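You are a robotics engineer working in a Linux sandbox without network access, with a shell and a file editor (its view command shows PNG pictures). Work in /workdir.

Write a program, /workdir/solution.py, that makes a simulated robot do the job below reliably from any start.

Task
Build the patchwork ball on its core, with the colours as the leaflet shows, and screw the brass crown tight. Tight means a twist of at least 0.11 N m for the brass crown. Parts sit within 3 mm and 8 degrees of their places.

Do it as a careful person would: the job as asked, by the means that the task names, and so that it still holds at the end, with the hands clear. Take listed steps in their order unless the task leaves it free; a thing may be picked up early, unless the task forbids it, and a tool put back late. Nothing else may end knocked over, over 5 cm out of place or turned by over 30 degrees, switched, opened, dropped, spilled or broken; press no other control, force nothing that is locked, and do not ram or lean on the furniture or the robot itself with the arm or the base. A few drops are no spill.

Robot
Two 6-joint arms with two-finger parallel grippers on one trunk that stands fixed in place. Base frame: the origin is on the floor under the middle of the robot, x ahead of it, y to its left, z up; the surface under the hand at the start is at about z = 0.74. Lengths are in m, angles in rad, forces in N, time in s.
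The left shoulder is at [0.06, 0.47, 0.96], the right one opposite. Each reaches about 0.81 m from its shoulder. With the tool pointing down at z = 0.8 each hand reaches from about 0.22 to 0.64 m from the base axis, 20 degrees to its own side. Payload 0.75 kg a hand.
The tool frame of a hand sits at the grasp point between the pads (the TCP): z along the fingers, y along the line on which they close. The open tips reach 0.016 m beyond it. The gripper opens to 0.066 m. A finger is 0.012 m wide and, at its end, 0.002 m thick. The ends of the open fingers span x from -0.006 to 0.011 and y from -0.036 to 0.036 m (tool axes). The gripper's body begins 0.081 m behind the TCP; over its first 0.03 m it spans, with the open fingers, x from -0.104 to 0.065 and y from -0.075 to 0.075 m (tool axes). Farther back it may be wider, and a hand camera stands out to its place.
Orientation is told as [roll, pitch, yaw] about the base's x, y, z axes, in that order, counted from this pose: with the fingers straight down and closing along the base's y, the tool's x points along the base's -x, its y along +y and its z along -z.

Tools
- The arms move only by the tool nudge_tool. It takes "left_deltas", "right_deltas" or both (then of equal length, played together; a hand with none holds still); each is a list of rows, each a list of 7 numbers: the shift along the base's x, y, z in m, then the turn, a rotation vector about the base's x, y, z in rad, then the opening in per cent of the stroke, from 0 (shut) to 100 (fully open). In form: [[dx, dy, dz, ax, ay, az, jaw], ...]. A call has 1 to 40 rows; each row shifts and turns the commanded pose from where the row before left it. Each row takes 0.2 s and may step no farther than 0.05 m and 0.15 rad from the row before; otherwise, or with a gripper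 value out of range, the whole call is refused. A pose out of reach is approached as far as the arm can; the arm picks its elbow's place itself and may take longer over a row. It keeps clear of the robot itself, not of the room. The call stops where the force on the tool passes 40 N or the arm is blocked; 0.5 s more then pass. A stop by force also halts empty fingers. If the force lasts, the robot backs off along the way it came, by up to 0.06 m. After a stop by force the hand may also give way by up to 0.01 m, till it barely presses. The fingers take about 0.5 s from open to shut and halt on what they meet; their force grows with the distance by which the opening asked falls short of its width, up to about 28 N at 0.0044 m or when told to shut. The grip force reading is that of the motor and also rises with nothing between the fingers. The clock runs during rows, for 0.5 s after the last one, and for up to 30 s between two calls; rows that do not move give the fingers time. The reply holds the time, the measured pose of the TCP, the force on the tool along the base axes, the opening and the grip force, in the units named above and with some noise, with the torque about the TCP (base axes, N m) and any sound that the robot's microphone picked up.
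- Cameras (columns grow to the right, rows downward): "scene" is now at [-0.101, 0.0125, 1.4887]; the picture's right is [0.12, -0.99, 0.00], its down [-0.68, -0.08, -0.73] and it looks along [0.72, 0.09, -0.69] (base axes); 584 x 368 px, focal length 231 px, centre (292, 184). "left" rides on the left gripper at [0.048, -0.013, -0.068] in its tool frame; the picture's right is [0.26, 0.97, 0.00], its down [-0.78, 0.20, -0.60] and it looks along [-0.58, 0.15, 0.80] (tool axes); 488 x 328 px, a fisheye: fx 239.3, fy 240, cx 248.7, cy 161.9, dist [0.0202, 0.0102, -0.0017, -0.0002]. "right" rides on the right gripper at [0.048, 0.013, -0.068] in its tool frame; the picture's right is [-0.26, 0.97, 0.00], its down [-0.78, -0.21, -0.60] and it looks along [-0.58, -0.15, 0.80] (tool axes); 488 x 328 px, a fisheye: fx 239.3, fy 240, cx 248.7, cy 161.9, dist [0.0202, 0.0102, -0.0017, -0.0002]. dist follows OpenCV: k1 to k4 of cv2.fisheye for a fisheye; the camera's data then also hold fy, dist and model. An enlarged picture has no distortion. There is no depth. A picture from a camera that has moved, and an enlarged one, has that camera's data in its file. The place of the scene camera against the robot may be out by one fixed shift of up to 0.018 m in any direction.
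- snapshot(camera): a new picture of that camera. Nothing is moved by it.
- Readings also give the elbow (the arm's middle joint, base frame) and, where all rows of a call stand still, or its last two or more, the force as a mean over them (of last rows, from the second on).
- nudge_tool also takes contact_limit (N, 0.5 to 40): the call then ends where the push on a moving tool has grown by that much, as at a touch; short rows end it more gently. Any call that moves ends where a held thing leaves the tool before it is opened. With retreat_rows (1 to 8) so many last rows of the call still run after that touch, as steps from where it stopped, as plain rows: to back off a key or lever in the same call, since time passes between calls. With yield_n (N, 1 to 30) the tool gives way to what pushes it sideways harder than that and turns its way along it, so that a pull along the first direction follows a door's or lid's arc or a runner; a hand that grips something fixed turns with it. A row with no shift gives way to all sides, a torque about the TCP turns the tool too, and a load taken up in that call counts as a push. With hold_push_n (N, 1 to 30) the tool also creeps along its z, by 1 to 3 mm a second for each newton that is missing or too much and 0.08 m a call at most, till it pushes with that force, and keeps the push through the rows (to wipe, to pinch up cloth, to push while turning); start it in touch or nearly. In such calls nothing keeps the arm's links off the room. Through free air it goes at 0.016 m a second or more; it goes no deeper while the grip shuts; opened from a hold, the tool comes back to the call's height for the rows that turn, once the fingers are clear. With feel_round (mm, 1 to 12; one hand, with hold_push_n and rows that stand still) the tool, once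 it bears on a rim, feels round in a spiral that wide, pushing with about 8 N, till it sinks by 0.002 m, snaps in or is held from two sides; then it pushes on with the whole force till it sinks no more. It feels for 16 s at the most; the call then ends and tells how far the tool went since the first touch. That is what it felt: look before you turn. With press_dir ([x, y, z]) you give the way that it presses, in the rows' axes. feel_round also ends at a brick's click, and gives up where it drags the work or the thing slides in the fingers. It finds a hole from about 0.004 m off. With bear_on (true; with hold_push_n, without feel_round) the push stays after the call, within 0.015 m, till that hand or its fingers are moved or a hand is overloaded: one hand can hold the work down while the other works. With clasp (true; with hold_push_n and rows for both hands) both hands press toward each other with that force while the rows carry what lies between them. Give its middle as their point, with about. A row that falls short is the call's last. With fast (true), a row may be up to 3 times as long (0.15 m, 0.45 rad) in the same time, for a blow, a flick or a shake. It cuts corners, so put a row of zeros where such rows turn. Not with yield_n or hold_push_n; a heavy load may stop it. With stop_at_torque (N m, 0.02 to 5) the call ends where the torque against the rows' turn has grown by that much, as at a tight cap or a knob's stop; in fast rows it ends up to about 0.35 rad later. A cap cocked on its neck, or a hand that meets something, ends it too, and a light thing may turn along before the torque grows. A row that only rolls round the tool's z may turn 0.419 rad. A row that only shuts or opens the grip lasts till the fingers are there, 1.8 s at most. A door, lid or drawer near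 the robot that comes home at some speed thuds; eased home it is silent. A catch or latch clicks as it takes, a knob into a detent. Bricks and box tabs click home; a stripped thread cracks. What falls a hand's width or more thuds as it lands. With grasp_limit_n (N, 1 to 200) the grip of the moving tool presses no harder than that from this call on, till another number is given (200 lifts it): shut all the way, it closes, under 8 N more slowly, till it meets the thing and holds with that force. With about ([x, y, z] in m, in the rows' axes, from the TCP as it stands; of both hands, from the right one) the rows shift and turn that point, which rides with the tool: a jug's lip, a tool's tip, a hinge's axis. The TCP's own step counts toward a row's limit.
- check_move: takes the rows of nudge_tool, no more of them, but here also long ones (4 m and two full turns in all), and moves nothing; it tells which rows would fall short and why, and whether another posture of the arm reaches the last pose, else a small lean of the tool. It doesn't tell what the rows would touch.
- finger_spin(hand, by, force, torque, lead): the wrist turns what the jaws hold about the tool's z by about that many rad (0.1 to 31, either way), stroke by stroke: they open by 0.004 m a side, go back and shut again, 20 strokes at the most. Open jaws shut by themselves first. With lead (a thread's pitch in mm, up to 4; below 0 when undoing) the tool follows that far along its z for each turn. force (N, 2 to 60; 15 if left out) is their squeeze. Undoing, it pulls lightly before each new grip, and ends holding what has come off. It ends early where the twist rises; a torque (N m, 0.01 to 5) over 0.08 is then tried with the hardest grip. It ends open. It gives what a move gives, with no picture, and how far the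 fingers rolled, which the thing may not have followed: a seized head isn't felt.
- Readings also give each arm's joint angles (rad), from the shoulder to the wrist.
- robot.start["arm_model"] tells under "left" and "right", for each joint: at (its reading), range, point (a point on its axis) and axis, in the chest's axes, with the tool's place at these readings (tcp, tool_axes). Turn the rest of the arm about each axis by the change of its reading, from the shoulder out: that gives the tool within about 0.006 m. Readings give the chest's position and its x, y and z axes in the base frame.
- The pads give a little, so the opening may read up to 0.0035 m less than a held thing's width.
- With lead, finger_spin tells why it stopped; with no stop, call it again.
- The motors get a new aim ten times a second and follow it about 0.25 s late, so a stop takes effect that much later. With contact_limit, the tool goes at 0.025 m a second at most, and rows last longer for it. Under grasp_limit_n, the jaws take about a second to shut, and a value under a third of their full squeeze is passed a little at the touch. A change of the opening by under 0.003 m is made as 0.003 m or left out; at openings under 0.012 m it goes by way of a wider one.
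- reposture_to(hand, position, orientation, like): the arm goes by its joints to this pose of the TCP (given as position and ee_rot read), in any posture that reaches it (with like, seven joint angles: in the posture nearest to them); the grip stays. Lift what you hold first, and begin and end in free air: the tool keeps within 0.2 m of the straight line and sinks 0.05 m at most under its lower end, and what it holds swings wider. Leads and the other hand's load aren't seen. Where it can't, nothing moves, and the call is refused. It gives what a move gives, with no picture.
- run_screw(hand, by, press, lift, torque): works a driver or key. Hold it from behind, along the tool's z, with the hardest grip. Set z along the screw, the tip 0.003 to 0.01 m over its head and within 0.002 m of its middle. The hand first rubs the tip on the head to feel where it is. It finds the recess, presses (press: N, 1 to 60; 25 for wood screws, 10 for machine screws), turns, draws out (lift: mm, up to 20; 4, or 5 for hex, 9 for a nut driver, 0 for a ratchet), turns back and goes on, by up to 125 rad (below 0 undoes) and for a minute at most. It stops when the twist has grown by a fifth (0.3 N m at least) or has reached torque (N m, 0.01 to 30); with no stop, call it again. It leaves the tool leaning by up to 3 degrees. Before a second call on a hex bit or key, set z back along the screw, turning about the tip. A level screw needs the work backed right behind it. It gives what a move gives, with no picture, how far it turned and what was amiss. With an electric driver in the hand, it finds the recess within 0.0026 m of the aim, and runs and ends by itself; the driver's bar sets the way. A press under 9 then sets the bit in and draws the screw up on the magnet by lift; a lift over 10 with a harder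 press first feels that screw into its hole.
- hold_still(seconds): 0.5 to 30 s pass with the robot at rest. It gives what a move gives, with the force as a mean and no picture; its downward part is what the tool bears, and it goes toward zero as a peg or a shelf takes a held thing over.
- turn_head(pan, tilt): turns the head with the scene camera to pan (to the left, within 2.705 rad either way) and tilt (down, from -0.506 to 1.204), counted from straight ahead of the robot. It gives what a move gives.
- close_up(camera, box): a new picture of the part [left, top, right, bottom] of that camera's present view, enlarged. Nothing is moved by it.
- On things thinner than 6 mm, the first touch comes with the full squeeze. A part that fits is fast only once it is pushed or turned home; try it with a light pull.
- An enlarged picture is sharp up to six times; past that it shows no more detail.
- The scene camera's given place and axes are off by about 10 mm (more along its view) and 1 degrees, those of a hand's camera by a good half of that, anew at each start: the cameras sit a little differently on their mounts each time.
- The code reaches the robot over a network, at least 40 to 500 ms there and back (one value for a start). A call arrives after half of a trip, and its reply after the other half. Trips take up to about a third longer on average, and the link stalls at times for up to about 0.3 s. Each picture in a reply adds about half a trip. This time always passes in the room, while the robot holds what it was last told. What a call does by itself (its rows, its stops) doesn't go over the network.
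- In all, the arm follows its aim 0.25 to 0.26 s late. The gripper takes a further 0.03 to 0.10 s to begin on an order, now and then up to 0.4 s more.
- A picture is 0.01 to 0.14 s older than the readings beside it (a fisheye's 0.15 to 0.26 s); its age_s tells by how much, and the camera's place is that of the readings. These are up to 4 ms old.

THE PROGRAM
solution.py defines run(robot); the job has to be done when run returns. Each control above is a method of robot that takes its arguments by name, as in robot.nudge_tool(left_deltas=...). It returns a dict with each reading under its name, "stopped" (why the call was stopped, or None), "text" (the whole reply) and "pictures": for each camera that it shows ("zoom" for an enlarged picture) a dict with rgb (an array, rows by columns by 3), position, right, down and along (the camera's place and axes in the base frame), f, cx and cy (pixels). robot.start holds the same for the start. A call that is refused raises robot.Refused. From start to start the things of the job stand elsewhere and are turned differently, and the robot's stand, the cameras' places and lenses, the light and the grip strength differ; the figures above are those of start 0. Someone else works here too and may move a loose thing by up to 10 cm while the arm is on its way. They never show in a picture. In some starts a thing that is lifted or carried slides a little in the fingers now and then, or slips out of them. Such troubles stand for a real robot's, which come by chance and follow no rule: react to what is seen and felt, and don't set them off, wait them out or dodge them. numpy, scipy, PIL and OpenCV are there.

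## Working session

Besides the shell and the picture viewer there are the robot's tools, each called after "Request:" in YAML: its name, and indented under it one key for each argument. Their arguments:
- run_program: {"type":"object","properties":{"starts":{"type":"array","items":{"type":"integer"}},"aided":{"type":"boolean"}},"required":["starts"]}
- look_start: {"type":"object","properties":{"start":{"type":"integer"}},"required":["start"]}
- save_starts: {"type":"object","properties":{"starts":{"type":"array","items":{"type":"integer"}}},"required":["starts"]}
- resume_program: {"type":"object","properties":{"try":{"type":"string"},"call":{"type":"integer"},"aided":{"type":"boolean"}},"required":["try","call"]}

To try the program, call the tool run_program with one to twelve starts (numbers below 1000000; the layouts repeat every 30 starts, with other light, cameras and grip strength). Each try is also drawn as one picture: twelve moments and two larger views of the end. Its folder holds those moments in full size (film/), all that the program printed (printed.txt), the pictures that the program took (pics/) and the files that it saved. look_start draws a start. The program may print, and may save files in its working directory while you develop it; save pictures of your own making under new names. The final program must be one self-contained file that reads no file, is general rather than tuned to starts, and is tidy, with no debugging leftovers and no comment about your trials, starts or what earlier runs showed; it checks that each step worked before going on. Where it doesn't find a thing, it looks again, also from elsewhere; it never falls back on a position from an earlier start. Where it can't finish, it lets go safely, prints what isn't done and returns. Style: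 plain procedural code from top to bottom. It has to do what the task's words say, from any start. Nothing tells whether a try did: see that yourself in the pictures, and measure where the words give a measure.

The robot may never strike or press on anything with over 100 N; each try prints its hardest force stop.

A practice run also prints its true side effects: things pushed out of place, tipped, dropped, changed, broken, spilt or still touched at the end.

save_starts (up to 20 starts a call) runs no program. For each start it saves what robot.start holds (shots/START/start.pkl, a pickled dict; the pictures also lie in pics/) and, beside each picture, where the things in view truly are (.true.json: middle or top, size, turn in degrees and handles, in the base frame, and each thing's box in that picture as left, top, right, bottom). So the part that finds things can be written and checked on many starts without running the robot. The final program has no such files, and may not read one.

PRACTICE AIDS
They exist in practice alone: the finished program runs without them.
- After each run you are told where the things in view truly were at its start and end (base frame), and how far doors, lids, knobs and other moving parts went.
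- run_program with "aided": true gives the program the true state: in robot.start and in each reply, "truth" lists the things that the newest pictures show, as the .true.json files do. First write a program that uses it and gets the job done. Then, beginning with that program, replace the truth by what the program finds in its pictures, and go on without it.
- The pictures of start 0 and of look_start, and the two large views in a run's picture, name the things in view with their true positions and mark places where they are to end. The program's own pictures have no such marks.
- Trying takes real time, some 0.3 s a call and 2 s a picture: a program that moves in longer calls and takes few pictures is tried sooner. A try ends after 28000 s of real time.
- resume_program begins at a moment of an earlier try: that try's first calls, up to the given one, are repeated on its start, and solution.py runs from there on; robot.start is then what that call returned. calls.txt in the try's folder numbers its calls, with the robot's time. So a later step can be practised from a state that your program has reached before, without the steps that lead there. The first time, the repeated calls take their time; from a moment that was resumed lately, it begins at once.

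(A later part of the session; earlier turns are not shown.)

```bash
cd /workdir; cat src/i_looking.py src/j_handling.py
```

```text
# ---------------------------------------------------------------- moving about and looking

def park(robot, hand):
    goal = shift(0.3, 0.55 * SIDE[hand], 1.08) @ DOWN
    if norm(difference(goal, tool(hand))[:3]) > 0.06:
        follow(robot, hand, route(hand, goal))


def travel(robot, hand, goal):
    park(robot, "left" if hand == "right" else "right")
    return follow(robot, hand, route(hand, goal), rest=1)


def glide(robot, hand, goal, stride=0.02, **options):
    path = [q for q in straight(hand, tool(hand), goal) if q is not None]
    return follow(robot, hand, path, stride, rest=1, **options)


def scene_view(robot):
    """The whole table, pieced together from enlarged pictures of the scene camera."""
    for hand in SIDE:
        park(robot, hand)
    READINGS.update(robot.turn_head(pan=0, tilt=0.9))
    rows, columns = SCENE["picture"]["rgb"].shape[:2]
    width = int(min(0.6 * SCENE["picture"]["f"], columns / 3))
    height = round(width * rows / columns)
    tiles = [[robot.close_up(camera="scene", box=[left, top, left + width, top + height])["pictures"]["zoom"]
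              for left in range(columns // 2 - 3 * width // 2, columns // 2 + width, width)]
             for top in (rows // 2 - height, rows // 2)]
    picture = dict(tiles[0][0], rgb=np.vstack([np.hstack([tile["rgb"] for tile in row]) for row in tiles]))
    SCENE.setdefault("stated", stated_camera(picture))
    return as_view(picture, SCENE.setdefault("eye", SCENE["stated"]))


def find_any(robot, things, suits=lambda pose: True):
    """Look with the scene camera, then with the hands' cameras, until a thing that suits, or every one, is known."""
    def known():
        return [thing for thing in things if thing["pose"] is not None]

    places = [(hand, np.array([x, y * SIDE[hand], TABLE])) for hand in SIDE
              for x, y in ((0.3, 0.12), (0.6, 0.12), (0.6, 0.42), (0.35, 0.5))]
    for hand, place in [("head", None), *places, ("head", None)]:
        if len(known()) == len(things) or any(suits(thing["pose"]) for thing in known()):
            break
        if hand == "head":
            view = scene_view(robot)
            SCENE.setdefault("table", table_top(view, colours(view)))
        elif go_facing(robot, hand, place, 0, 0, 0.24):
            view = close_view(robot, hand, place, 0.2)
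        else:
            continue
        find_missing(view, cv2.erode(SCENE["table"], np.ones((9, 9))))
    if not known():
        raise RuntimeError(f"the {things[0]['name']} part can't be found")
    return known()


def refind_core(robot):
    """Look for the core, with all that is on it, around the place where it stood."""
    kind, last, core()["doubt"] = core()["kind"], core()["pose"], 0.025
    view = scene_view(robot)
    part, _ = cut_out(view, view["tones"], apply(last, kind["middle"]), 0.22, 384)
    score, pose = best_fit(part, kind, [last @ about_z(angle * DEG) for angle in (0, -15, 15)], 0.12, STANDING, None, 8)
    if score > 0.3:
        core().update(pose=upright(pose), ray=apply(inv(view["eye"]) @ upright(pose), kind["middle"]))
    elif kind is KINDS["core"]:
        lose(core())
        find_any(robot, [core()])


def along_ray(eye_pose, ray, height):
    direction = eye_pose[:3, :3] @ ray
    return eye_pose[:3, 3] + direction * (height - eye_pose[2, 3]) / direction[2]


def measured(thing, pose):
    """Take over a hand camera's measurement, and correct the scene camera's place with it."""
    def misfits(step):
        eye_pose = displaced(SCENE["stated"], step)
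        misses = [(along_ray(eye_pose, ray, point[2]) - point)[:2] / 0.003 for ray, point in SCENE["marks"]]
        return np.concatenate([miss / (1 + miss @ miss / 9) ** 0.4 for miss in misses] + [step / 0.015])

    thing.update(pose=upright(pose) if thing is core() else pose, doubt=0.004)
    if "ray" in thing:
        SCENE["marks"].append((thing.pop("ray"), middle(thing)))
        SCENE["eye"] = displaced(SCENE["stated"], least_squares(misfits, np.zeros(6), x_scale=0.01).x)
        for other in THINGS:
            if "ray" in other:
                other["pose"] = frame(along_ray(SCENE["eye"], other["ray"], middle(other)[2]) - middle(other)) @ other["pose"]


def lose(thing):
    thing["pose"] = None
    thing.pop("ray", None)
    thing.pop("grip", None)


def view_of(robot, hand, kind, pose, reach):
    """An enlarged view of a thing, which knows what stands in its way, and the mask of the thing's colours."""
    centre = apply(pose, kind["middle"])
    view = close_view(robot, hand, centre, kind["radius"] + reach + 0.004)
    view["screens"] += [(thing["kind"]["shape"], thing["pose"]) for thing in THINGS
                        if thing["pose"] is not None and thing["pose"] is not pose and norm(middle(thing) - centre) < 0.15]
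    load = ARM[hand].get("load")
    if load and load["kind"] is not kind:
        view["screens"].append((load["kind"]["shape"], held_pose(hand)))
    return view, None if kind is core()["kind"] else colour_mask(view, kind["shape"], pose, kind["middle"], 0.5 * reach)


def look_at(robot, hand, thing):
    """Measure a thing that stands on something; tell whether it is still about there."""
    kind, guess, reach = thing["kind"], thing["pose"], thing["doubt"] + 0.006
    view, mask = view_of(robot, hand, kind, guess, reach)
    poses = [displaced(guess, [0, 0, 0, 0, 0, angle * DEG], kind["middle"]) for angle in (0, -9, 9)]
    score, pose = best_fit(view, kind, poses, reach, STANDING, mask)
    if score < 0.55 and thing is not core():
        fits = [(score, pose), *any_way_up(view, kind, middle(thing), mask)]
        leaning = [fit(view, kind["shape"], start, start, LEANING, kind["middle"], mask) for _, start in fits]
        score, pose = max(fits + [(score - 0.04, pose) for score, pose in leaning], key=score_of)
    found = score > (0.5 if thing is core() else 0.42)
    if found:
        period = kind["period"] * DEG
        measured(thing, pose @ about_z(-period * round(heading(inv(guess) @ pose) / period)))
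    elif thing is core():
        refind_core(robot)
    else:
        SCENE["refuted"].append(middle(thing))
        lose(thing)
    return found


def visit(robot, thing):
    """Measure a thing with the nearer hand's camera; tell whether it was there."""
    hand = "left" if middle(thing)[1] > 0 else "right"
    return go_facing(robot, hand, middle(thing), 0, 0, 0.06 + thing["kind"]["radius"]) and look_at(robot, hand, thing)


def held_pose(hand):
    return tool(hand) @ inv(ARM[hand]["load"]["grip"]["pose"])


def look_in_hand(robot, hand):
    """Measure how the load sits in the fingers; tell whether it was made out."""
    thing = ARM[hand]["load"]
    kind, guess = thing["kind"], held_pose(hand)
    view, mask = view_of(robot, hand, kind, guess, 0.008)
    spread = [0.004] * 3 + [0.1] * 3
    score, pose = max(fit(view, kind["shape"], guess, guess, spread, kind["middle"], mask, (3, 2, 1.5, 1, 1)),
                      best_fit(view, kind, [guess], 0.005, spread, mask, 2), key=score_of)
    if score < 0.53:
        swings = [tool(hand) @ shift(z=0.01 + slip) @ about_y(swing * DEG) @ about_x(roll * DEG) @ shift(z=-0.01)
                  @ inv(thing["grip"]["pose"])
                  for swing in range(-50, 51, 10) for slip, roll in ((0, 0), (0.005, 0), (0, 18), (0, -18))]
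        score, pose = max((score, pose), best_fit(view, kind, swings, 0.012, spread, mask), key=score_of)
    if score > 0.4:
        thing["grip"] = dict(thing["grip"], pose=inv(pose) @ tool(hand))
    return score > 0.4


def go_facing(robot, hand, point, spin, roll, distance):
    """Face a point from as nearly above as the arm allows; tell whether there was a way."""
    bearing = np.arctan2(*(point - shoulder(hand))[1::-1])
    for extra in np.arange(0, 0.3, 0.03):
        for tilt in np.arange(15, 66, 5) * DEG:
            T = (frame(point) @ about_z(bearing) @ about_x(roll * DEG) @ about_y(-tilt) @ about_z(spin * DEG) @ DOWN
                 @ shift(z=-distance - extra))
            if strain(hand, T) < 0.3 and clearance(T, hand_points(FULL_OPENING), obstacles()) > 0.015:
                travel(robot, hand, T)
                return True
    return False


def sight_core(robot, hand, reach):
    """Measure the bare core freely, and learn the arm's errors from it."""
    guess = site_pose(SITES[-1])
    view = close_view(robot, hand, apply(guess, 0.07 * UP), 0.085 + reach / 2)
    poses = [shift(z=reach * height) @ guess @ about_z(angle * DEG) for height in (0, -0.3, 0.3) for angle in (0, -8, 8)]
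    score, pose = best_fit(view, core()["kind"], poses, reach, [0.02] * 3 + [0.1] * 3, None)
    if score > 0.57:
        SIGHTINGS.append((hand, motor_angles(hand), inv(eye(hand)) @ pose, len(SITES) - 1))
        calibrate()
        core().update(pose=site_pose(SITES[-1]), doubt=0.004)
    return score > 0.57


def core_moved(robot, seen):
    """Tell whether the scene camera now sees the core elsewhere."""
    refind_core(robot)
    return norm(difference(core()["pose"], seen)[:3]) > 0.005


def study_core(robot, hands, views):
    """Let the hands look at the core from several sides; tell whether it was seen and stayed where it was."""
    refind_core(robot)
    seen, earlier = core()["pose"], len(SIGHTINGS)
    SITES.append(np.r_[seen[:2, 3], heading(seen)])
    for hand, (spin, roll) in product(hands, views):
        first = not any(sighting[0] == hand for sighting in SIGHTINGS)
        reach = 0.06 if first or len(SIGHTINGS) == earlier else 0.025
        if go_facing(robot, hand, apply(site_pose(SITES[-1]), CORE_PIVOT), spin, roll, 0.13 if first else 0.1):
            if not sight_core(robot, hand, reach) and core_moved(robot, seen):
                break
    if core_moved(robot, seen) or len(SIGHTINGS) == earlier:
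        del SIGHTINGS[earlier:]
        calibrate()
        return False
    measured(core(), site_pose(SITES[-1]))
    return True


# ---------------------------------------------------------------- handling things

def take_hold(robot, hand, thing, grip):
    """Look at a thing from close by, go in and shut the fingers on it."""
    planned = thing["pose"] @ grip["pose"]
    ARM[hand]["jaw"] = 100 * min(1, (grip["width"] + SPARE_OPENING) / FULL_OPENING)
    travel(robot, hand, standoff(hand, planned))
    if not look_at(robot, hand, thing):
        return False
    goal = thing["pose"] @ grip["pose"]
    miss = difference(goal, planned)
    blocked = reach_cost(hand, level_pose(thing) @ grip["pose"], grip["width"], obstacles(thing)) == np.inf
    if norm(miss[:3]) > (0.002 if blocked else 0.015) or norm(miss[3:]) > (3 if blocked else 12) * DEG:
        return False
    glide(robot, hand, standoff(hand, goal, 0.66))
    glide(robot, hand, shift(z=0.0005) @ goal, 0.012)
    settle(robot, hand, goal)
    # a hard grip that comes slanting at a segment's taper may shoot it away
    slippery = thing["kind"] is KINDS["segment"] and thing["pose"][2, 2] > 0.9 and lean(goal) > 35 * DEG
    for width in (grip["width"] - 0.007, 0):
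        set_jaws(robot, hand, width, grasp_limit_n=10 if slippery else 200)
        if abs(opening(hand) - grip["width"]) > 0.0038:
            let_go(robot, hand, grip["width"] + SPARE_OPENING, standoff(hand, tool(hand)))
            thing.update(doubt=0.02, missed=thing.get("missed", []) + [grip["width"]])
            return False
    return True


def let_go(robot, hand, width, retreat):
    set_jaws(robot, hand, width)
    ARM[hand].pop("load", {}).pop("grip", None)
    glide(robot, hand, retreat)


def holding(hand):
    """Tell whether the load is still in the fingers; if it isn't, it counts as lost."""
    thing = ARM[hand].get("load")
    if thing and opening(hand) < 0.4 * thing["grip"]["width"]:
        lose(ARM[hand].pop("load"))
    return "load" in ARM[hand]


def pick_up(robot, thing, hand, grip):
    if not take_hold(robot, hand, thing, grip):
        return False
    thing.update(grip=dict(grip, pose=inv(thing["pose"]) @ tool(hand)), pose=None)
    ARM[hand]["load"] = thing
    glide(robot, hand, shift(z=0.04) @ tool(hand), 0.01)
    if holding(hand):
        look_in_hand(robot, hand)
    return holding(hand)


def set_down(robot, hand, stances):
    """Put the load on a free spot of the table, in the first of the stances that its grip allows."""
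    thing = ARM[hand]["load"]
    goal = plan_setting_down(hand, thing, stances) @ thing["grip"]["pose"]
    travel(robot, hand, shift(z=0.026) @ goal)
    if holding(hand):
        glide(robot, hand, goal, 0.008)
    if holding(hand):
        pose = shift(z=-0.003) @ held_pose(hand)
        let_go(robot, hand, opening(hand) + SPARE_OPENING, standoff(hand, tool(hand)))
        thing.update(pose=pose, doubt=0.02)
        look_at(robot, hand, thing)


def move_aside(robot, things):
    """Bring one of the things to a handy spot, the right way up or else as it lies; tell whether there was a way."""
    options = [(thing, stances_for(thing)) for thing in things]
    options += [(thing, [lying(SEGMENT, SEGMENT_MIDDLE, -thing["pose"][2, :3])]) for thing in things
                if thing["kind"] is KINDS["segment"]]
    options += [(thing, tilted_crown(125 * DEG)) for thing in things if thing["name"] == "crown"]
    for thing, stances in options:
        plan = plan_moving(thing, stances)
        if plan:
            if pick_up(robot, thing, *plan):
                set_down(robot, plan[0], stances)
            return True
    return False


def pull_core(robot, hand, grip, end):
    """Slide the heavy core over the table, easing some of its weight."""
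    if not take_hold(robot, hand, core(), grip):
        return
    held = inv(tool(hand)) @ core()["pose"]
    goal = shift(*end - core()["pose"][:2, 3]) @ tool(hand)
    step = difference(goal, tool(hand))[:3]
    aim = frame(0.012 * step / norm(step) + 0.008 * UP) @ goal
    glide(robot, hand, shift(z=0.008) @ tool(hand))
    glide(robot, hand, shift(z=-0.008) @ aim, 0.008)
    lag = difference(aim, tool(hand))[:3]
    glide(robot, hand, frame(-0.8 * lag) @ tool(hand), 0.008)
    core().update(pose=upright(tool(hand) @ held), doubt=0.015)
    let_go(robot, hand, FULL_OPENING, standoff(hand, tool(hand)))
    look_at(robot, hand, core())


def bring_core_near(robot):
    """Clear a way and slide the core to where both hands can work on it."""
    for _ in range(30):
        way = SCENE["core's way"] = plan_core_way()
        loose = [(min(norm(way - middle(thing)[:2], axis=1).min(), norm(way[-1] - middle(thing)[:2]) - 0.02)
                  - thing["kind"]["radius"], thing) for thing in THINGS[1:] if thing["pose"] is not None and not fixed(thing)]
        loose = sorted(loose, key=score_of)
        if move_aside(robot, [thing for room, thing in loose if room < 0.072]):
            continue
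        if norm(way[-1] - way[0]) < 0.012:
            break
        plan = plan_slide(way)
        if plan:
            pull_core(robot, *plan)
        elif not move_aside(robot, [thing for room, thing in loose if room < 0.13]):
            break
    SCENE["core's way"] = []


def fixed(thing):
    """Tell whether a thing still sits on its peg or rest."""
    return underside(thing) > 0.007


def over_seat(hand, seat, height):
    grip = ARM[hand]["load"]["grip"]
    return shift(z=height) @ core()["pose"] @ seat_pose(seat, grip) @ grip["pose"]


def seat_miss(pose, seat):
    """How a pose lies against a seat, in the core's axes: the shift of its hole and its turn."""
    there = inv(core()["pose"]) @ pose
    spin = 0 if seat["hole"][0] else heading(there) - heading(seat["pose"])
    return difference(there, seat["pose"] @ about_z(spin), seat["hole"])


def check_core(robot, hand, near):
    """Measure the core from beside a pose, where the load hides the least of it."""
    points, solids = hand_points(FULL_OPENING), obstacles()
    options = []
    for x, y in [(x, y) for x in (-0.08, -0.04, 0, 0.04, 0.08) for y in (-0.06, 0, 0.06)]:
        T = near @ shift(x, y)
        T = shift(z=max(0, near[2, 3] - T[2, 3])) @ T
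        if strain(hand, T) < np.inf and clearance(T, points, solids) > 0.005:
            view = {"eye": T @ ARM[hand]["mount"], "f": 240, "centre": np.array([200, 190]), "rgb": np.zeros((380, 400)),
                    "screens": [(finger_shapes(opening(hand)), T),
                                (ARM[hand]["load"]["kind"]["shape"], T @ inv(ARM[hand]["load"]["grip"]["pose"]))]}
            options.append((len(outline(view, core()["kind"]["shape"], core()["pose"])["at"]) * (1 - np.hypot(x, y)), T))
    travel(robot, hand, max(options, key=score_of, default=(0, near))[1])
    if not holding(hand):
        return False
    kind, pose = core()["kind"], core()["pose"]
    view, _ = view_of(robot, hand, kind, pose, 0.01)
    score, pose = best_fit(view, kind, [upright(pose)], 0.008, [0.005, 0.005, 0.002, 0.002, 0.002, 0.01], None, 2)
    if score > 0.45:
        core()["pose"] = shift(z=pose[2, 3] - TABLE) @ upright(pose)
    else:
        refind_core(robot)
    return score > 0.45


def stir(robot, hand, pivot, step, radius):
    """Shift a point of the tool a little while the wrist makes it circle, so that a hole slips over its dowel."""
    start = tool(hand)
    lever = apply(start, pivot) - apply(start, -0.1998 * UP)
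    poses = [start]
    for k in range(1, 13):
        aside = step * [1, 1, 0] + radius * min(1, (12 - k) / 2) * about_z(abs(k - 6) * 72 * DEG)[:3, 0]
        poses.append(displaced(start, np.r_[aside + UP * step[2] * k / 12, np.cross(lever, aside) / (lever @ lever)], pivot))
    poses.append(poses[-1])
    return play(robot, hand, [difference(b, a).tolist() + [ARM[hand]["jaw"]] for a, b in zip(poses, poses[1:])])


def stir_down(robot, hand, goal, pivot, stride, radius, push=0.008):
    """Stir the tool down to a pose, stride by stride, until it is there or something holds it up."""
    asked = np.inf
    for _ in range(14):
        miss = difference(tool(hand), goal, pivot)[:3]
        asked = min(asked, miss[2])
        lag, step = miss[2] - asked, -np.r_[0.6 * miss[:2], min(stride, miss[2])]
        if miss[2] < 0.0015 or lag > push or not stir(robot, hand, pivot, step, radius + 0.2 * min(lag, 0.008)):
            return
        asked += step[2]


def thread_on(robot, hand, seats):
    """Lower the load onto a seat's dowel, as far as the fingers fit; gives the seat and the height left, or None."""
    thing = ARM[hand]["load"]
    for aim in np.array([(0, 0), (0, 0), (-1.5, 0), (1, 1.5), (1, -1.5)]) * MM:
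        _, seat, drop = way_to_seat(hand, thing["grip"], seats, obstacles())
        if seat is None or not check_core(robot, hand, over_seat(hand, seat, seat["entry"] + 0.03)):
            return None
        travel(robot, hand, over_seat(hand, seat, seat["entry"] + 0.02))
        if not holding(hand) or not look_in_hand(robot, hand):
            return None
        _, seat, drop = way_to_seat(hand, thing["grip"], [seat], obstacles())
        if seat is None:
            continue
        mouth = apply(inv(thing["grip"]["pose"]), seat["hole"])
        aside = shift(*(core()["pose"] @ seat["pose"])[:2, :2] @ (aim + [seat["wide"], 0]))
        glide(robot, hand, aside @ over_seat(hand, seat, seat["entry"] + 0.006), 0.006)
        engaged = max(drop, seat["entry"] - seat["bite"])
        stir_down(robot, hand, aside @ over_seat(hand, seat, engaged), mouth, 0.003, 0.003, seat["push"])
        if not holding(hand):
            return seat, seat["entry"]
        seen = look_in_hand(robot, hand)
        miss = seat_miss(held_pose(hand), seat)
        if seen and miss[2] < seat["entry"] - 0.5 * seat["bite"] and norm(miss[:2]) < seat["stray"]:
            if norm(miss[3:]) > 2 * DEG:
                glide(robot, hand, over_seat(hand, seat, max(drop, miss[2] - 0.003)), 0.006)
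            if miss[2] > drop + 0.003:
                stir_down(robot, hand, over_seat(hand, seat, drop), mouth, 0.014, 0.0015)
            return seat, seat_miss(held_pose(hand), seat)[2]
        glide(robot, hand, shift(z=0.025) @ tool(hand), 0.008)
        if not holding(hand):
            return seat, seat["entry"]
    return None


def press_down(robot, seat, pose):
    """Push a part that hangs above its seat down with the shut fingertips."""
    height, solids, ways = seat_miss(pose, seat)[2], obstacles(), []
    spot = max(np.array(seat["press at"]), key=lambda point: apply(pose, point)[2])
    spot = apply(core()["pose"] @ seat["pose"], spot)
    for hand in SIDE:
        for spin in np.arange(0, 360, 15) * DEG:
            for tilt in np.array([0, -12, 12]) * DEG:
                T = frame(spot) @ about_z(spin) @ about_y(tilt) @ DOWN @ shift(-0.0025, 0, -0.016)
                room = clearance(shift(z=0.005) @ T, hand_points(0), solids)
                cost = strain(hand, T) + strain(hand, shift(z=height + 0.015) @ T) + abs(tilt) - 100 * min(room, 0)
                ways.append((cost, hand, T))
    cost, hand, T = min(ways, key=score_of)
    if cost < np.inf:
        ARM[hand]["jaw"] = 0
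        travel(robot, hand, shift(z=height + 0.015) @ T)
        stir_down(robot, hand, shift(z=0.006) @ T, 0.016 * UP, 0.008, 0.002)
        glide(robot, hand, shift(z=height + 0.03) @ T)
        set_jaws(robot, hand, FULL_OPENING)


def inspect_seat(robot, hand, thing, seat, drop):
    """The pose of a part that has been let go over its seat, or None if it isn't there."""
    kind, seated = thing["kind"], core()["pose"] @ seat["pose"]
    view, _ = view_of(robot, hand, kind, shift(z=drop / 2) @ seated, 0.008 + drop / 2)
    fits = []
    for height in np.linspace(0, drop, int(drop / 0.006) + 2):
        pose = shift(z=height) @ seated
        mask = colour_mask(view, kind["shape"], pose, kind["middle"], 0.005)
        for angle in (0, -7, 7):
            start = displaced(pose, [0, 0, 0, 0, 0, angle * DEG], seat["hole"])
            fits.append(fit(view, kind["shape"], start, start, [0.001, 0.001, 0.003, 0.04, 0.04, 0.1], seat["hole"], mask))
    score, pose = max(fits, key=score_of)
    return pose if score > 0.4 and colour_share(view, thing["name"], kind["shape"], pose) > 0.5 else None


def straighten(robot, thing, seat, askew):
    """Push a segment that sits askew into line with one open finger; gives the hand that did, or None."""
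    seated = core()["pose"] @ seat["pose"]
    side = np.sign(askew * seated[2, 2])
    normal, spot = np.array([-0.5, 0.866 * side, 0]), np.array([40.2, 22.4 * side, 9])
    pushes = pinches(spot, spot - normal * FULL_OPENING / MM, 4.5, 0)
    outward = seated[:3, :3] @ normal
    aside = frame(0.009 * outward)
    _, hand, push = next(ways_to_pick(dict(thing, pose=aside @ seated), pushes), (None, None, None))
    if hand is None:
        return None
    ARM[hand]["jaw"] = 100
    travel(robot, hand, aside @ seated @ push["pose"] @ shift(z=-STANDOFF))
    pose = inspect_seat(robot, hand, thing, seat, 0)
    if pose is not None:
        goal = displaced(pose, seat_miss(pose, seat) * [0, 0, 0, 0, 0, -1], seat["hole"]) @ push["pose"]
        glide(robot, hand, aside @ goal @ shift(z=-0.03))
        settle(robot, hand, aside @ goal @ shift(z=-0.03))
        glide(robot, hand, aside @ goal, 0.008)
        for _ in range(7):
            left = difference(tool(hand), goal)[:3] @ outward
            if left > 0.7 * MM:
                glide(robot, hand, frame(-0.6 * left * outward) @ tool(hand), 0.003)
        glide(robot, hand, aside @ goal, 0.005)
        glide(robot, hand, aside @ goal @ shift(z=-STANDOFF))
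    return hand
```

```bash
cd /workdir; cat src/k_job.py; tail -75 runs/058_start20/log.txt | cut -c1-210
```

```text
# ---------------------------------------------------------------- the job

STROKE = 2.6  # how far the wrist turns to either side while it screws
TIGHT = 0.16  # the twist to reach, with a margin for the readings' noise


# A seat's pose is told in the core's frame, and its hole (the mouth) and the points to press at in the part's own.
# entry: how high over the seat the mouth meets the dowel's tip; bite: how much lower it surely is on the dowel;
# stray: how far beside the seat it may then seem to be; push: how far the arm may be held up before it gives up;
# wide: how far outside its place it comes in, where there is more room between its neighbours;
# drops: the heights at which the part may be let go; lean: how far the hand may lean

def segment_seats(slots, lower):
    if lower:
        seat = {"pose": shift(z=0.078) @ about_x(np.pi), "hole": (0.01965, 0, 0.042), "entry": 0.0912, "wide": 0,
                "drops": np.arange(68, 11, -4) * MM, "press at": [(0.044, 0, 0)]}
    else:
        seat = {"pose": shift(z=0.0875), "hole": (0.01965, 0, 0), "entry": 0.0397, "wide": 0.0009 * slots[0],
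                "drops": np.arange(34, 11, -2) * MM, "press at": [(0.021, 0, 0.042)]}
    seat.update(bite=0.007, stray=0.004, push=0.008, lean=55 * DEG)
    return [dict(seat, pose=about_z(slot * 60 * DEG) @ seat["pose"]) for slot in slots]


def ring_seats():
    seat = {"hole": (0, 0, 0), "entry": 0.0487, "bite": 0.007, "stray": 0.004, "push": 0.008, "drops": [0.039],
            "wide": 0, "lean": 7 * DEG, "press at": circle(46, 9, 12) * MM}
    return [dict(seat, pose=shift(z=0.0785) @ about_z(angle * DEG)) for angle in range(30, 360, 60)]


def crown_seats():
    seat = {"hole": (0, 0, 0), "entry": 0.011, "bite": 0.0063, "stray": 0.012, "push": 0.013, "drops": [0.005],
            "wide": 0, "lean": 4 * DEG}
    return [dict(seat, pose=shift(z=0.13) @ about_z(angle * DEG)) for angle in range(0, 360, 45)]


def make_way(robot, things):
    """Bring one of the things to a handy spot, or else look at them closely, or else move what stands by them."""
    things = sorted(things, key=lambda thing: min(norm(middle(thing) - shoulder(hand)) for hand in SIDE))
    if move_aside(robot, things):
        return
    unsure = [thing for thing in things if thing["doubt"] > 0.01]
    near = [other for other in THINGS[1:] if other["pose"] is not None and not fixed(other)
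            and any(0 < norm(middle(other) - middle(thing)) < 0.15 for thing in things)]
    if unsure:
        visit(robot, unsure[0])
    elif not move_aside(robot, near):
        SCENE["refuted"].append(middle(things[0]))
        lose(things[0])


def bring_to_seat(robot, name, seats, flat_side_up=False):
    """Fetch a part and thread it on; gives the part, the hand, the seat and the height left above that."""
    for _ in range(20):
        if core()["doubt"] > 0.01:
            if visit(robot, core()):
                bring_core_near(robot)
            continue
        things = find_any(robot, [thing for thing in THINGS if thing["name"] == name],
                          lambda pose: pose[2, 2] < 0.5 or not flat_side_up)
        if flat_side_up:
            things = sorted(things, key=lambda thing: thing["pose"][2, 2])[:len(seats)]
        for thing in things:
            thing["seats"] = seats
        plan = plan_fitting(things, seats)
        if plan is None:
            make_way(robot, things)
        elif pick_up(robot, *plan):
            thing, hand, _ = plan
            threaded = thread_on(robot, hand, seats)
            if threaded:
                return thing, hand, *threaded
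            if holding(hand):
                set_down(robot, hand, stances_for(thing))
    raise RuntimeError(f"the {name} part couldn't be brought to its place")


def add_to_ball(thing, pose):
    THINGS[:] = [other for other in THINGS if other is not thing]
    kind, place = core()["kind"], inv(core()["pose"]) @ pose
    core()["kind"] = dict(kind, shape=kind["shape"] + moved(thing["kind"]["shape"], place),
                          bulk=kind["bulk"] + moved(thing["kind"]["bulk"], place),
                          grips=HIGH_CORE_GRIPS if place[2, 3] < 0.08 else [])


def make_it_sit(robot, hand, thing, seat, drop):
    """Look at a part that has been let go, and press it down or straighten it; tell whether it is on its seat."""
    lookout, spins, pushes = tool(hand), [0, 120, -120], 0
    for _ in range(10):
        pose = inspect_seat(robot, hand, thing, seat, drop)
        if pose is None:
            if not spins:
                return False
            go_facing(robot, hand, apply(core()["pose"] @ seat["pose"], thing["kind"]["middle"]), spins.pop(0), 0, 0.1)
            lookout = tool(hand)
            continue
        miss = seat_miss(pose, seat)
        if miss[2] > 0.009:
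            press_down(robot, seat, pose)
            travel(robot, hand, lookout)
        elif abs(miss[5]) > 3.8 * DEG and pushes < 3 and (pusher := straighten(robot, thing, seat, miss[5])):
            hand, lookout, drop, pushes = pusher, tool(pusher), 0, pushes + 1
        else:
            add_to_ball(thing, displaced(core()["pose"] @ seat["pose"], miss * [0, 0, 0, 0, 0, 1], seat["hole"]))
            return True
    raise RuntimeError(f"the {thing['name']} part hangs above its seat")


def fit_part(robot, name, seats, flat_side_up=False):
    """Put one part on one of the seats; gives that seat."""
    for _ in range(4):
        thing, hand, seat, drop = bring_to_seat(robot, name, seats, flat_side_up)
        widths = opening(hand) + np.array([2.5, 1.75, 1]) * RELEASE_OPENING
        width = next((width for width in widths if clearance(tool(hand), hand_points(width), obstacles()) > 0), widths[-1])
        let_go(robot, hand, width, shift(z=max(0.045, 0.065 - drop)) @ tool(hand))
        if make_it_sit(robot, hand, thing, seat, drop):
            return seat
    raise RuntimeError(f"the {name} part wouldn't stay on")


def roll_wrist(robot, hand, angle, **options):
    """Turn the last joint alone to that angle; tell whether it got there."""
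    return follow(robot, hand, [np.r_[joints(hand)[:5], angle]], rest=2, **options)


def regrip_crown(robot, hand, seat):
    """Open, turn the wrist back and centre it on the crown; gives the crown's height over its seat, or None."""
    let_go(robot, hand, FULL_OPENING, shift(z=0.012) @ tool(hand))
    roll_wrist(robot, hand, -STROKE)
    kind, guess = KINDS["crown"], shift(z=0.003) @ core()["pose"] @ seat["pose"]
    view, mask = view_of(robot, hand, kind, guess, 0.012)
    score, pose = best_fit(view, kind, [guess @ about_z(angle * DEG) for angle in (0, 10, 20)], 0.012, STANDING, mask)
    if score < 0.3:
        return None
    core()["pose"] = site_pose([*pose[:2, 3], heading(core()["pose"])])
    goal = frame(guess[:3, 3] * UP + [*pose[:2, 3], 0.03]) @ about_z(heading(tool(hand) @ DOWN)) @ DOWN
    glide(robot, hand, goal, 0.006)
    settle(robot, hand, goal, 1.6 * MM)
    return seat_miss(pose, seat)[2]


def tighten(robot, hand):
    """Turn on in small steps, bearing down so that the core stays put; tell whether the twist grew enough."""
    def twist(sink):
        glide(robot, hand, shift(z=-sink) @ tool(hand) @ about_z(0.07))
        return READINGS[hand + "_torque"][2]

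    friction = np.mean([twist(0) for _ in range(4)])
    set_jaws(robot, hand, 0)
    twists = [0, 0]
    while len(twists) < 20 and np.mean(twists[-3:]) < TIGHT:
        twists.append(twist(0.0006) - friction)
    return np.mean(twists[-3:]) >= TIGHT


def run_crown_down(robot, hand, seat):
    """Turn the crown stroke by stroke and tighten it; tell whether it stayed on the screw."""
    for _ in range(16):
        free = roll_wrist(robot, hand, STROKE, stop_at_torque=0.1)
        height = regrip_crown(robot, hand, seat)
        if height is None:
            return False
        if free or height > 0.003:
            set_jaws(robot, hand, 0)
        elif tighten(robot, hand):
            return True
    raise RuntimeError("the crown wouldn't come tight")


def screw_crown(robot):
    for _ in range(3):
        crown, hand, seat, _ = bring_to_seat(robot, "crown", crown_seats())
        tight = run_crown_down(robot, hand, seat)
        let_go(robot, hand, FULL_OPENING, shift(z=0.05) @ tool(hand))
        if tight:
            add_to_ball(crown, core()["pose"] @ seat["pose"])
            return
    raise RuntimeError("the crown wouldn't stay on the screw")


def note_fixtures():
    """The peg board, the ring's rest, the robot's own plate, and the leaflet behind the farthest thing."""
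    known = [thing for thing in THINGS if thing["pose"] is not None]
    pegs = [apply(thing["pose"], (0.01965, 0, 0))[:2] for thing in known if thing["pose"][2, 2] < -0.9]
    if pegs:
        centre, sides, angle = cv2.minAreaRect(np.float32(pegs))
        x, y = np.array(sides) / 2 / MM + 41
        FIXTURES.extend(moved([block((-x, x), (-y, y), (0, 13))], shift(*centre, TABLE) @ about_z(angle * DEG)))
    for peg in pegs:
        FIXTURES.extend(moved([block((-5, 5), (-5, 5), (0, 35))], shift(*peg, TABLE)))
    for thing in known:
        if thing["name"] == "ring":
            FIXTURES.extend(moved([solid(lathe([(59, 0), (59, 22)], 16))], shift(*middle(thing)[:2], TABLE)))
    farthest = max(middle(thing)[0] + thing["kind"]["radius"] for thing in known)
    FIXTURES.extend(moved([block((0, 50), (-700, 700), (0, 260))], shift(farthest + 0.012, 0, TABLE)))
    FIXTURES.extend(moved([block((-200, 165), (-700, 700), (0, 95))], shift(z=TABLE)))


def prepare(robot):
    """Find everything, learn the arms' errors on the core, and slide it to where both hands reach it."""
    for name in ["core", "ring", "crown"] + 4 * ["red", "blue", "cream"]:
        THINGS.append({"name": name, "kind": KINDS[KIND_OF[name]], "pose": None})
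    SCENE["picture"] = robot.start["pictures"]["scene"]
    for hand in SIDE:
        learn_mount(robot, hand)
    find_any(robot, [core()])
    hands = sorted(SIDE, key=lambda hand: norm(middle(core()) - shoulder(hand)))
    if not any(study_core(robot, hands, [(0, 0), (70, 15), (130, -15), (-60, -15), (-120, 15)]) for _ in range(3)):
        raise RuntimeError("the core can't be made out")
    find_any(robot, [thing for thing in THINGS if thing["name"] == "ring"])
    holders = sorted((thing for thing in THINGS[1:] if thing["pose"] is not None and fixed(thing)),
                     key=lambda thing: middle(thing)[1])
    for thing in holders[:1] + holders[1:][-1:]:
        visit(robot, thing)
    note_fixtures()
    for _ in range(3):
        bring_core_near(robot)
        if study_core(robot, ("right", "left"), [(0, 0), (110, -10), (-110, 10)]):
            return


def build_layer(robot, colours, lower):
    for slot, name in enumerate(colours):
        seats = segment_seats((slot, slot + 3), lower)
        while seats:
            taken = fit_part(robot, name, seats, lower)
            seats = [seat for seat in seats if seat is not taken]


def withdraw(robot):
    """Put down what is still held, and take both hands away."""
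    for hand in SIDE:
        if holding(hand):
            set_down(robot, hand, stances_for(ARM[hand]["load"]))
    for hand in SIDE:
        park(robot, hand)


def run(robot):
    READINGS.update(robot.start)
    try:
        prepare(robot)
        build_layer(robot, ("red", "blue", "cream"), True)
        fit_part(robot, "ring", ring_seats())
        build_layer(robot, ("blue", "cream", "red"), False)
        screw_crown(robot)
        print("The ball is built and its crown is tight.")
    except Exception as trouble:
        print(f"Stopped: {trouble}. Not yet fitted: {', '.join(thing['name'] for thing in THINGS[1:])}.")
    withdraw(robot)
 197  344   SET DOWN
 202  356    #49 look_at n3 0.61 [ 0.6  0.4 -1.4] [-0.5 -0.1 -2.4] err [-7.4  0.6 -0.1] lean 20
 202  356  STATE [328.6 175.5 753.9] tilt 0 ([0.336, 0.175, 0.756], 0)
 202  356  TAKE crown left at [328.6 175.5 753.9] lean 0 cost 0.0 q [-0.8  0.5  1.9 -0.   0.7 -2.4]
 204  361   #50 look_at n3 0.55 [-0.7 -0.4 -0.5] [-0.3 -0.   1.9] err [-8.1  0.1 -0.6] lean 0
 206  364   settle [-0.1  1.4 -0.2] 0 [-0.1  1.4 -0.2] 0.4
 208  366  grip True w 26.7/27.0
 210  368  #51 look_in_hand n1 0.59 [ 0.1 -0.  -1.4] [ 0.2 -0.8  0.4] err [-7.5  0.1  0.8] lean 1
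 212  372  !! nudge_tool [('heard', 'thud')]
 213  373  DROPPED
 221  381  found [('crown', 'MISSING')]
 223  386  found [('crown', [209, 150])]
 223  386  STATE [209.5 150.2 761.1] tilt 179 ([0.217, 0.149, 0.756], 180)
 223  386  MAKE WAY
 223  386   TAKE crown left at [209.5 150.2 761.1] lean 1 cost 0.0 q [-1.1  0.4  2.1 -0.   0.6  2.1]
 225  400    #52 look_at n3 0.74 [-0.1 -0.6 -1.5] [ 0.9 -0.5 -8.3] err [-7.6  0.6  1.6] lean 1
 227  402    !! nudge_tool [('stopped', 'stopped in row 5 (left hand): the force on the tool passed its limit at 47 N (the readings are from after the stop); the commanded pose is now the measured one')]
 228  403    !! nudge_tool [('stopped', 'stopped in row 7 (left hand): the force on the tool passed its limit at 40 N (the readings are from after the stop); the commanded pose is now the measured one')]
 229  405    !! nudge_tool [('stopped', 'stopped in row 8 (left hand): the force on the tool passed its limit at 40 N (the readings are from after the stop); the commanded pose is now the measured one')]
 231  410    !! nudge_tool [('stopped', 'stopped in row 2 (left hand): the force on the tool passed its limit at 40 N (the readings are from after the stop); the commanded pose is now the measured one')]
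 232  411    !! nudge_tool [('stopped', 'stopped in row 8 (left hand): the force on the tool passed its limit at 40 N (the readings are from after the stop); the commanded pose is now the measured one')]
 233  415    settle [ -0.6   0.8 -27.7] 6 [ -4.5   6.6 -27.3] 2.6
 234  415    !! nudge_tool [('stopped', 'stopped in row 1 (left hand): the force on the tool passed its limit at 41 N (the readings are from after the stop); the commanded pose is now the measured one')]
 236  419   grip False w 40.6/27.0
 236  419  STATE [209.4 149.5 759.6] tilt 180 ([0.222, 0.131, 0.756], 180)
 236  419  MAKE WAY
 236  419   TAKE crown left at [209.4 149.5 759.6] lean 10 cost 0.0 q [-1.   0.5  2.1 -0.3  0.7  2. ]
 238  429    #53 look_at n3 0.50 [  5.6 -16.9   0.1] [-0.1  0.   8.3] err [-7.   1.7  1.7] lean 10
 238  429    any way ['0.15', '0.25', '0.50']
 238  429   grip False w 40.6/27.0
 238  429  STATE [209.1 126.9 765.9] tilt 107 ([0.222, 0.131, 0.756], 180)
 238  429  MAKE WAY
 238  429   TAKE crown left at [209.1 126.9 765.9] lean 22 cost 0.0 q [-1.   0.5  1.9 -0.5  0.9 -1.6]
 240  440    #54 look_at n3 0.11 [-0.4 -1.7 -0.5] [ -0.1   0.1 -10.5] err [-14.9  -6.9   8.8] lean 22
 240  440    any way ['0.12', '0.24', '0.61']
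 240  440   grip False w 40.6/27.0
 240  440  STATE [214.9 131.7 759.4] tilt 180 ([0.222, 0.131, 0.756], 180)
 240  440  MAKE WAY
 240  440   TAKE crown left at [214.9 131.7 759.4] lean 0 cost 0.0 q [-1.1  0.5  2.  -0.   0.6  2. ]
 242  457    #55 look_at n3 0.71 [-0.7  0.2  0.3] [ 0.4 -0.3 -0.5] err [-7.8  0.9  1.7] lean 0
 244  459    !! nudge_tool [('stopped', 'stopped in row 5 (left hand): the force on the tool passed its limit at 46 N (the readings are from after the stop); the commanded pose is now the measured one')]
 246  462    !! nudge_tool [('stopped', 'stopped in row 3 (left hand): the force on the tool passed its limit at 41 N (the readings are from after the stop); the commanded pose is now the measured one')]
 248  465    !! nudge_tool [('stopped', 'stopped in row 3 (left hand): the force on the tool passed its limit at 40 N (the readings are from after the stop); the commanded pose is now the measured one')]
 250  468    !! nudge_tool [('stopped', 'stopped in row 4 (left hand): the force on the tool passed its limit at 40 N (the readings are from after the stop); the commanded pose is now the measured one')]
 250  469    settle [ -0.7   1.6 -27.7] 6 [ -4.2   7.  -27.7] 2.4
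 253  473   grip False w 20.1/27.0
 253  473  STATE [214.2 131.9 759.7] tilt 180 ([0.226, 0.113, 0.756], 180)
 253  473  MAKE WAY
 253  473   TAKE crown left at [214.2 131.9 759.7] lean 0 cost 0.0 q [-1.1  0.5  2.   0.   0.6  2. ]
 255  483    #56 look_at n3 0.72 [  4.3 -18.6   0.2] [ 0.3 -0.5  8.2] err [-7.6  0.4  1.9] lean 0
 255  483   grip False w 20.1/27.0
 255  483  STATE [218.4 113.3 759.9] tilt 179 ([0.226, 0.113, 0.756], 180)
 255  483  MAKE WAY
 255  483   TAKE crown left at [218.4 113.3 759.9] lean 9 cost 0.0 q [-1.1  0.5  2.  -0.3  0.7  1.6]
 257  493    #57 look_at n3 0.60 [0.7 0.9 0.3] [ 0.7 -0.3 -8.9] err [-6.8  1.3  2.2] lean 9
 259  495    !! nudge_tool [('stopped', 'stopped in row 5 (left hand): the force on the tool passed its limit at 47 N (the readings are from after the stop); the commanded pose is now the measured one')]
 261  498    !! nudge_tool [('stopped', 'stopped in row 4 (left hand): the force on the tool passed its limit at 40 N (the readings are from after the stop); the commanded pose is now the measured one')]
 263  502    !! nudge_tool [('stopped', 'stopped in row 6 (left hand): the force on the tool passed its limit at 40 N (the readings are from after the stop); the commanded pose is now the measured one')]
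 265  506    !! nudge_tool [('stopped', 'stopped in row 6 (left hand): the force on the tool passed its limit at 40 N (the readings are from after the stop); the commanded pose is now the measured one')]
 265  507    settle [ -9.6   1.  -27.1] 6 [-11.1   8.1 -27.2] 3.3
 268  511   grip False w 20.5/27.0
 268  511  STATE [219.1 114.2 760.2] tilt 178 ([0.229, 0.094, 0.756], 180)
 268  511  MAKE WAY
 268  511   TAKE crown left at [219.1 114.2 760.2] lean 8 cost 0.0 q [-1.1  0.5  1.9 -0.2  0.7  1.7]
 270  522    #58 look_at n3 0.50 [  3.5 -19.2   0.2] [-0.2 -0.2 -0.1] err [-6.3  1.1  2.3] lean 8
 270  522    any way ['0.12', '0.27', '0.52']
 270  522   grip False w 20.5/27.0
 270  522  STATE [222.2  94.6 759.4] tilt 180 ([0.229, 0.094, 0.756], 180)
 270  522  MAKE WAY
 270  522   TAKE crown left at [222.2  94.6 759.4] lean 0 cost 0.0 q [-1.2  0.6  1.9 -0.   0.7  1.4]
 272  533    #59 look_at n3 0.71 [ 0.9 -0.2  0.5] [ 0.5 -0.7 -9.1] err [-5.9  0.4  1.9] lean 0
 272  533   grip False w 20.5/27.0
 272  533  GAVE UP
 272  533  FINAL c(off)z21 c(off)z21 r(off)z21 r(off)z21 b(off)z21 b(off)z21 b(off)z33 b(off)z33 c(off)z33 c(off)z33 r(off)z33 r(off)z33 ([-81.0, 92.0, -0.0], 31.0, 180, 'core', [0.31, 0.002], -180.0) cpu 122
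 272  533  END
```

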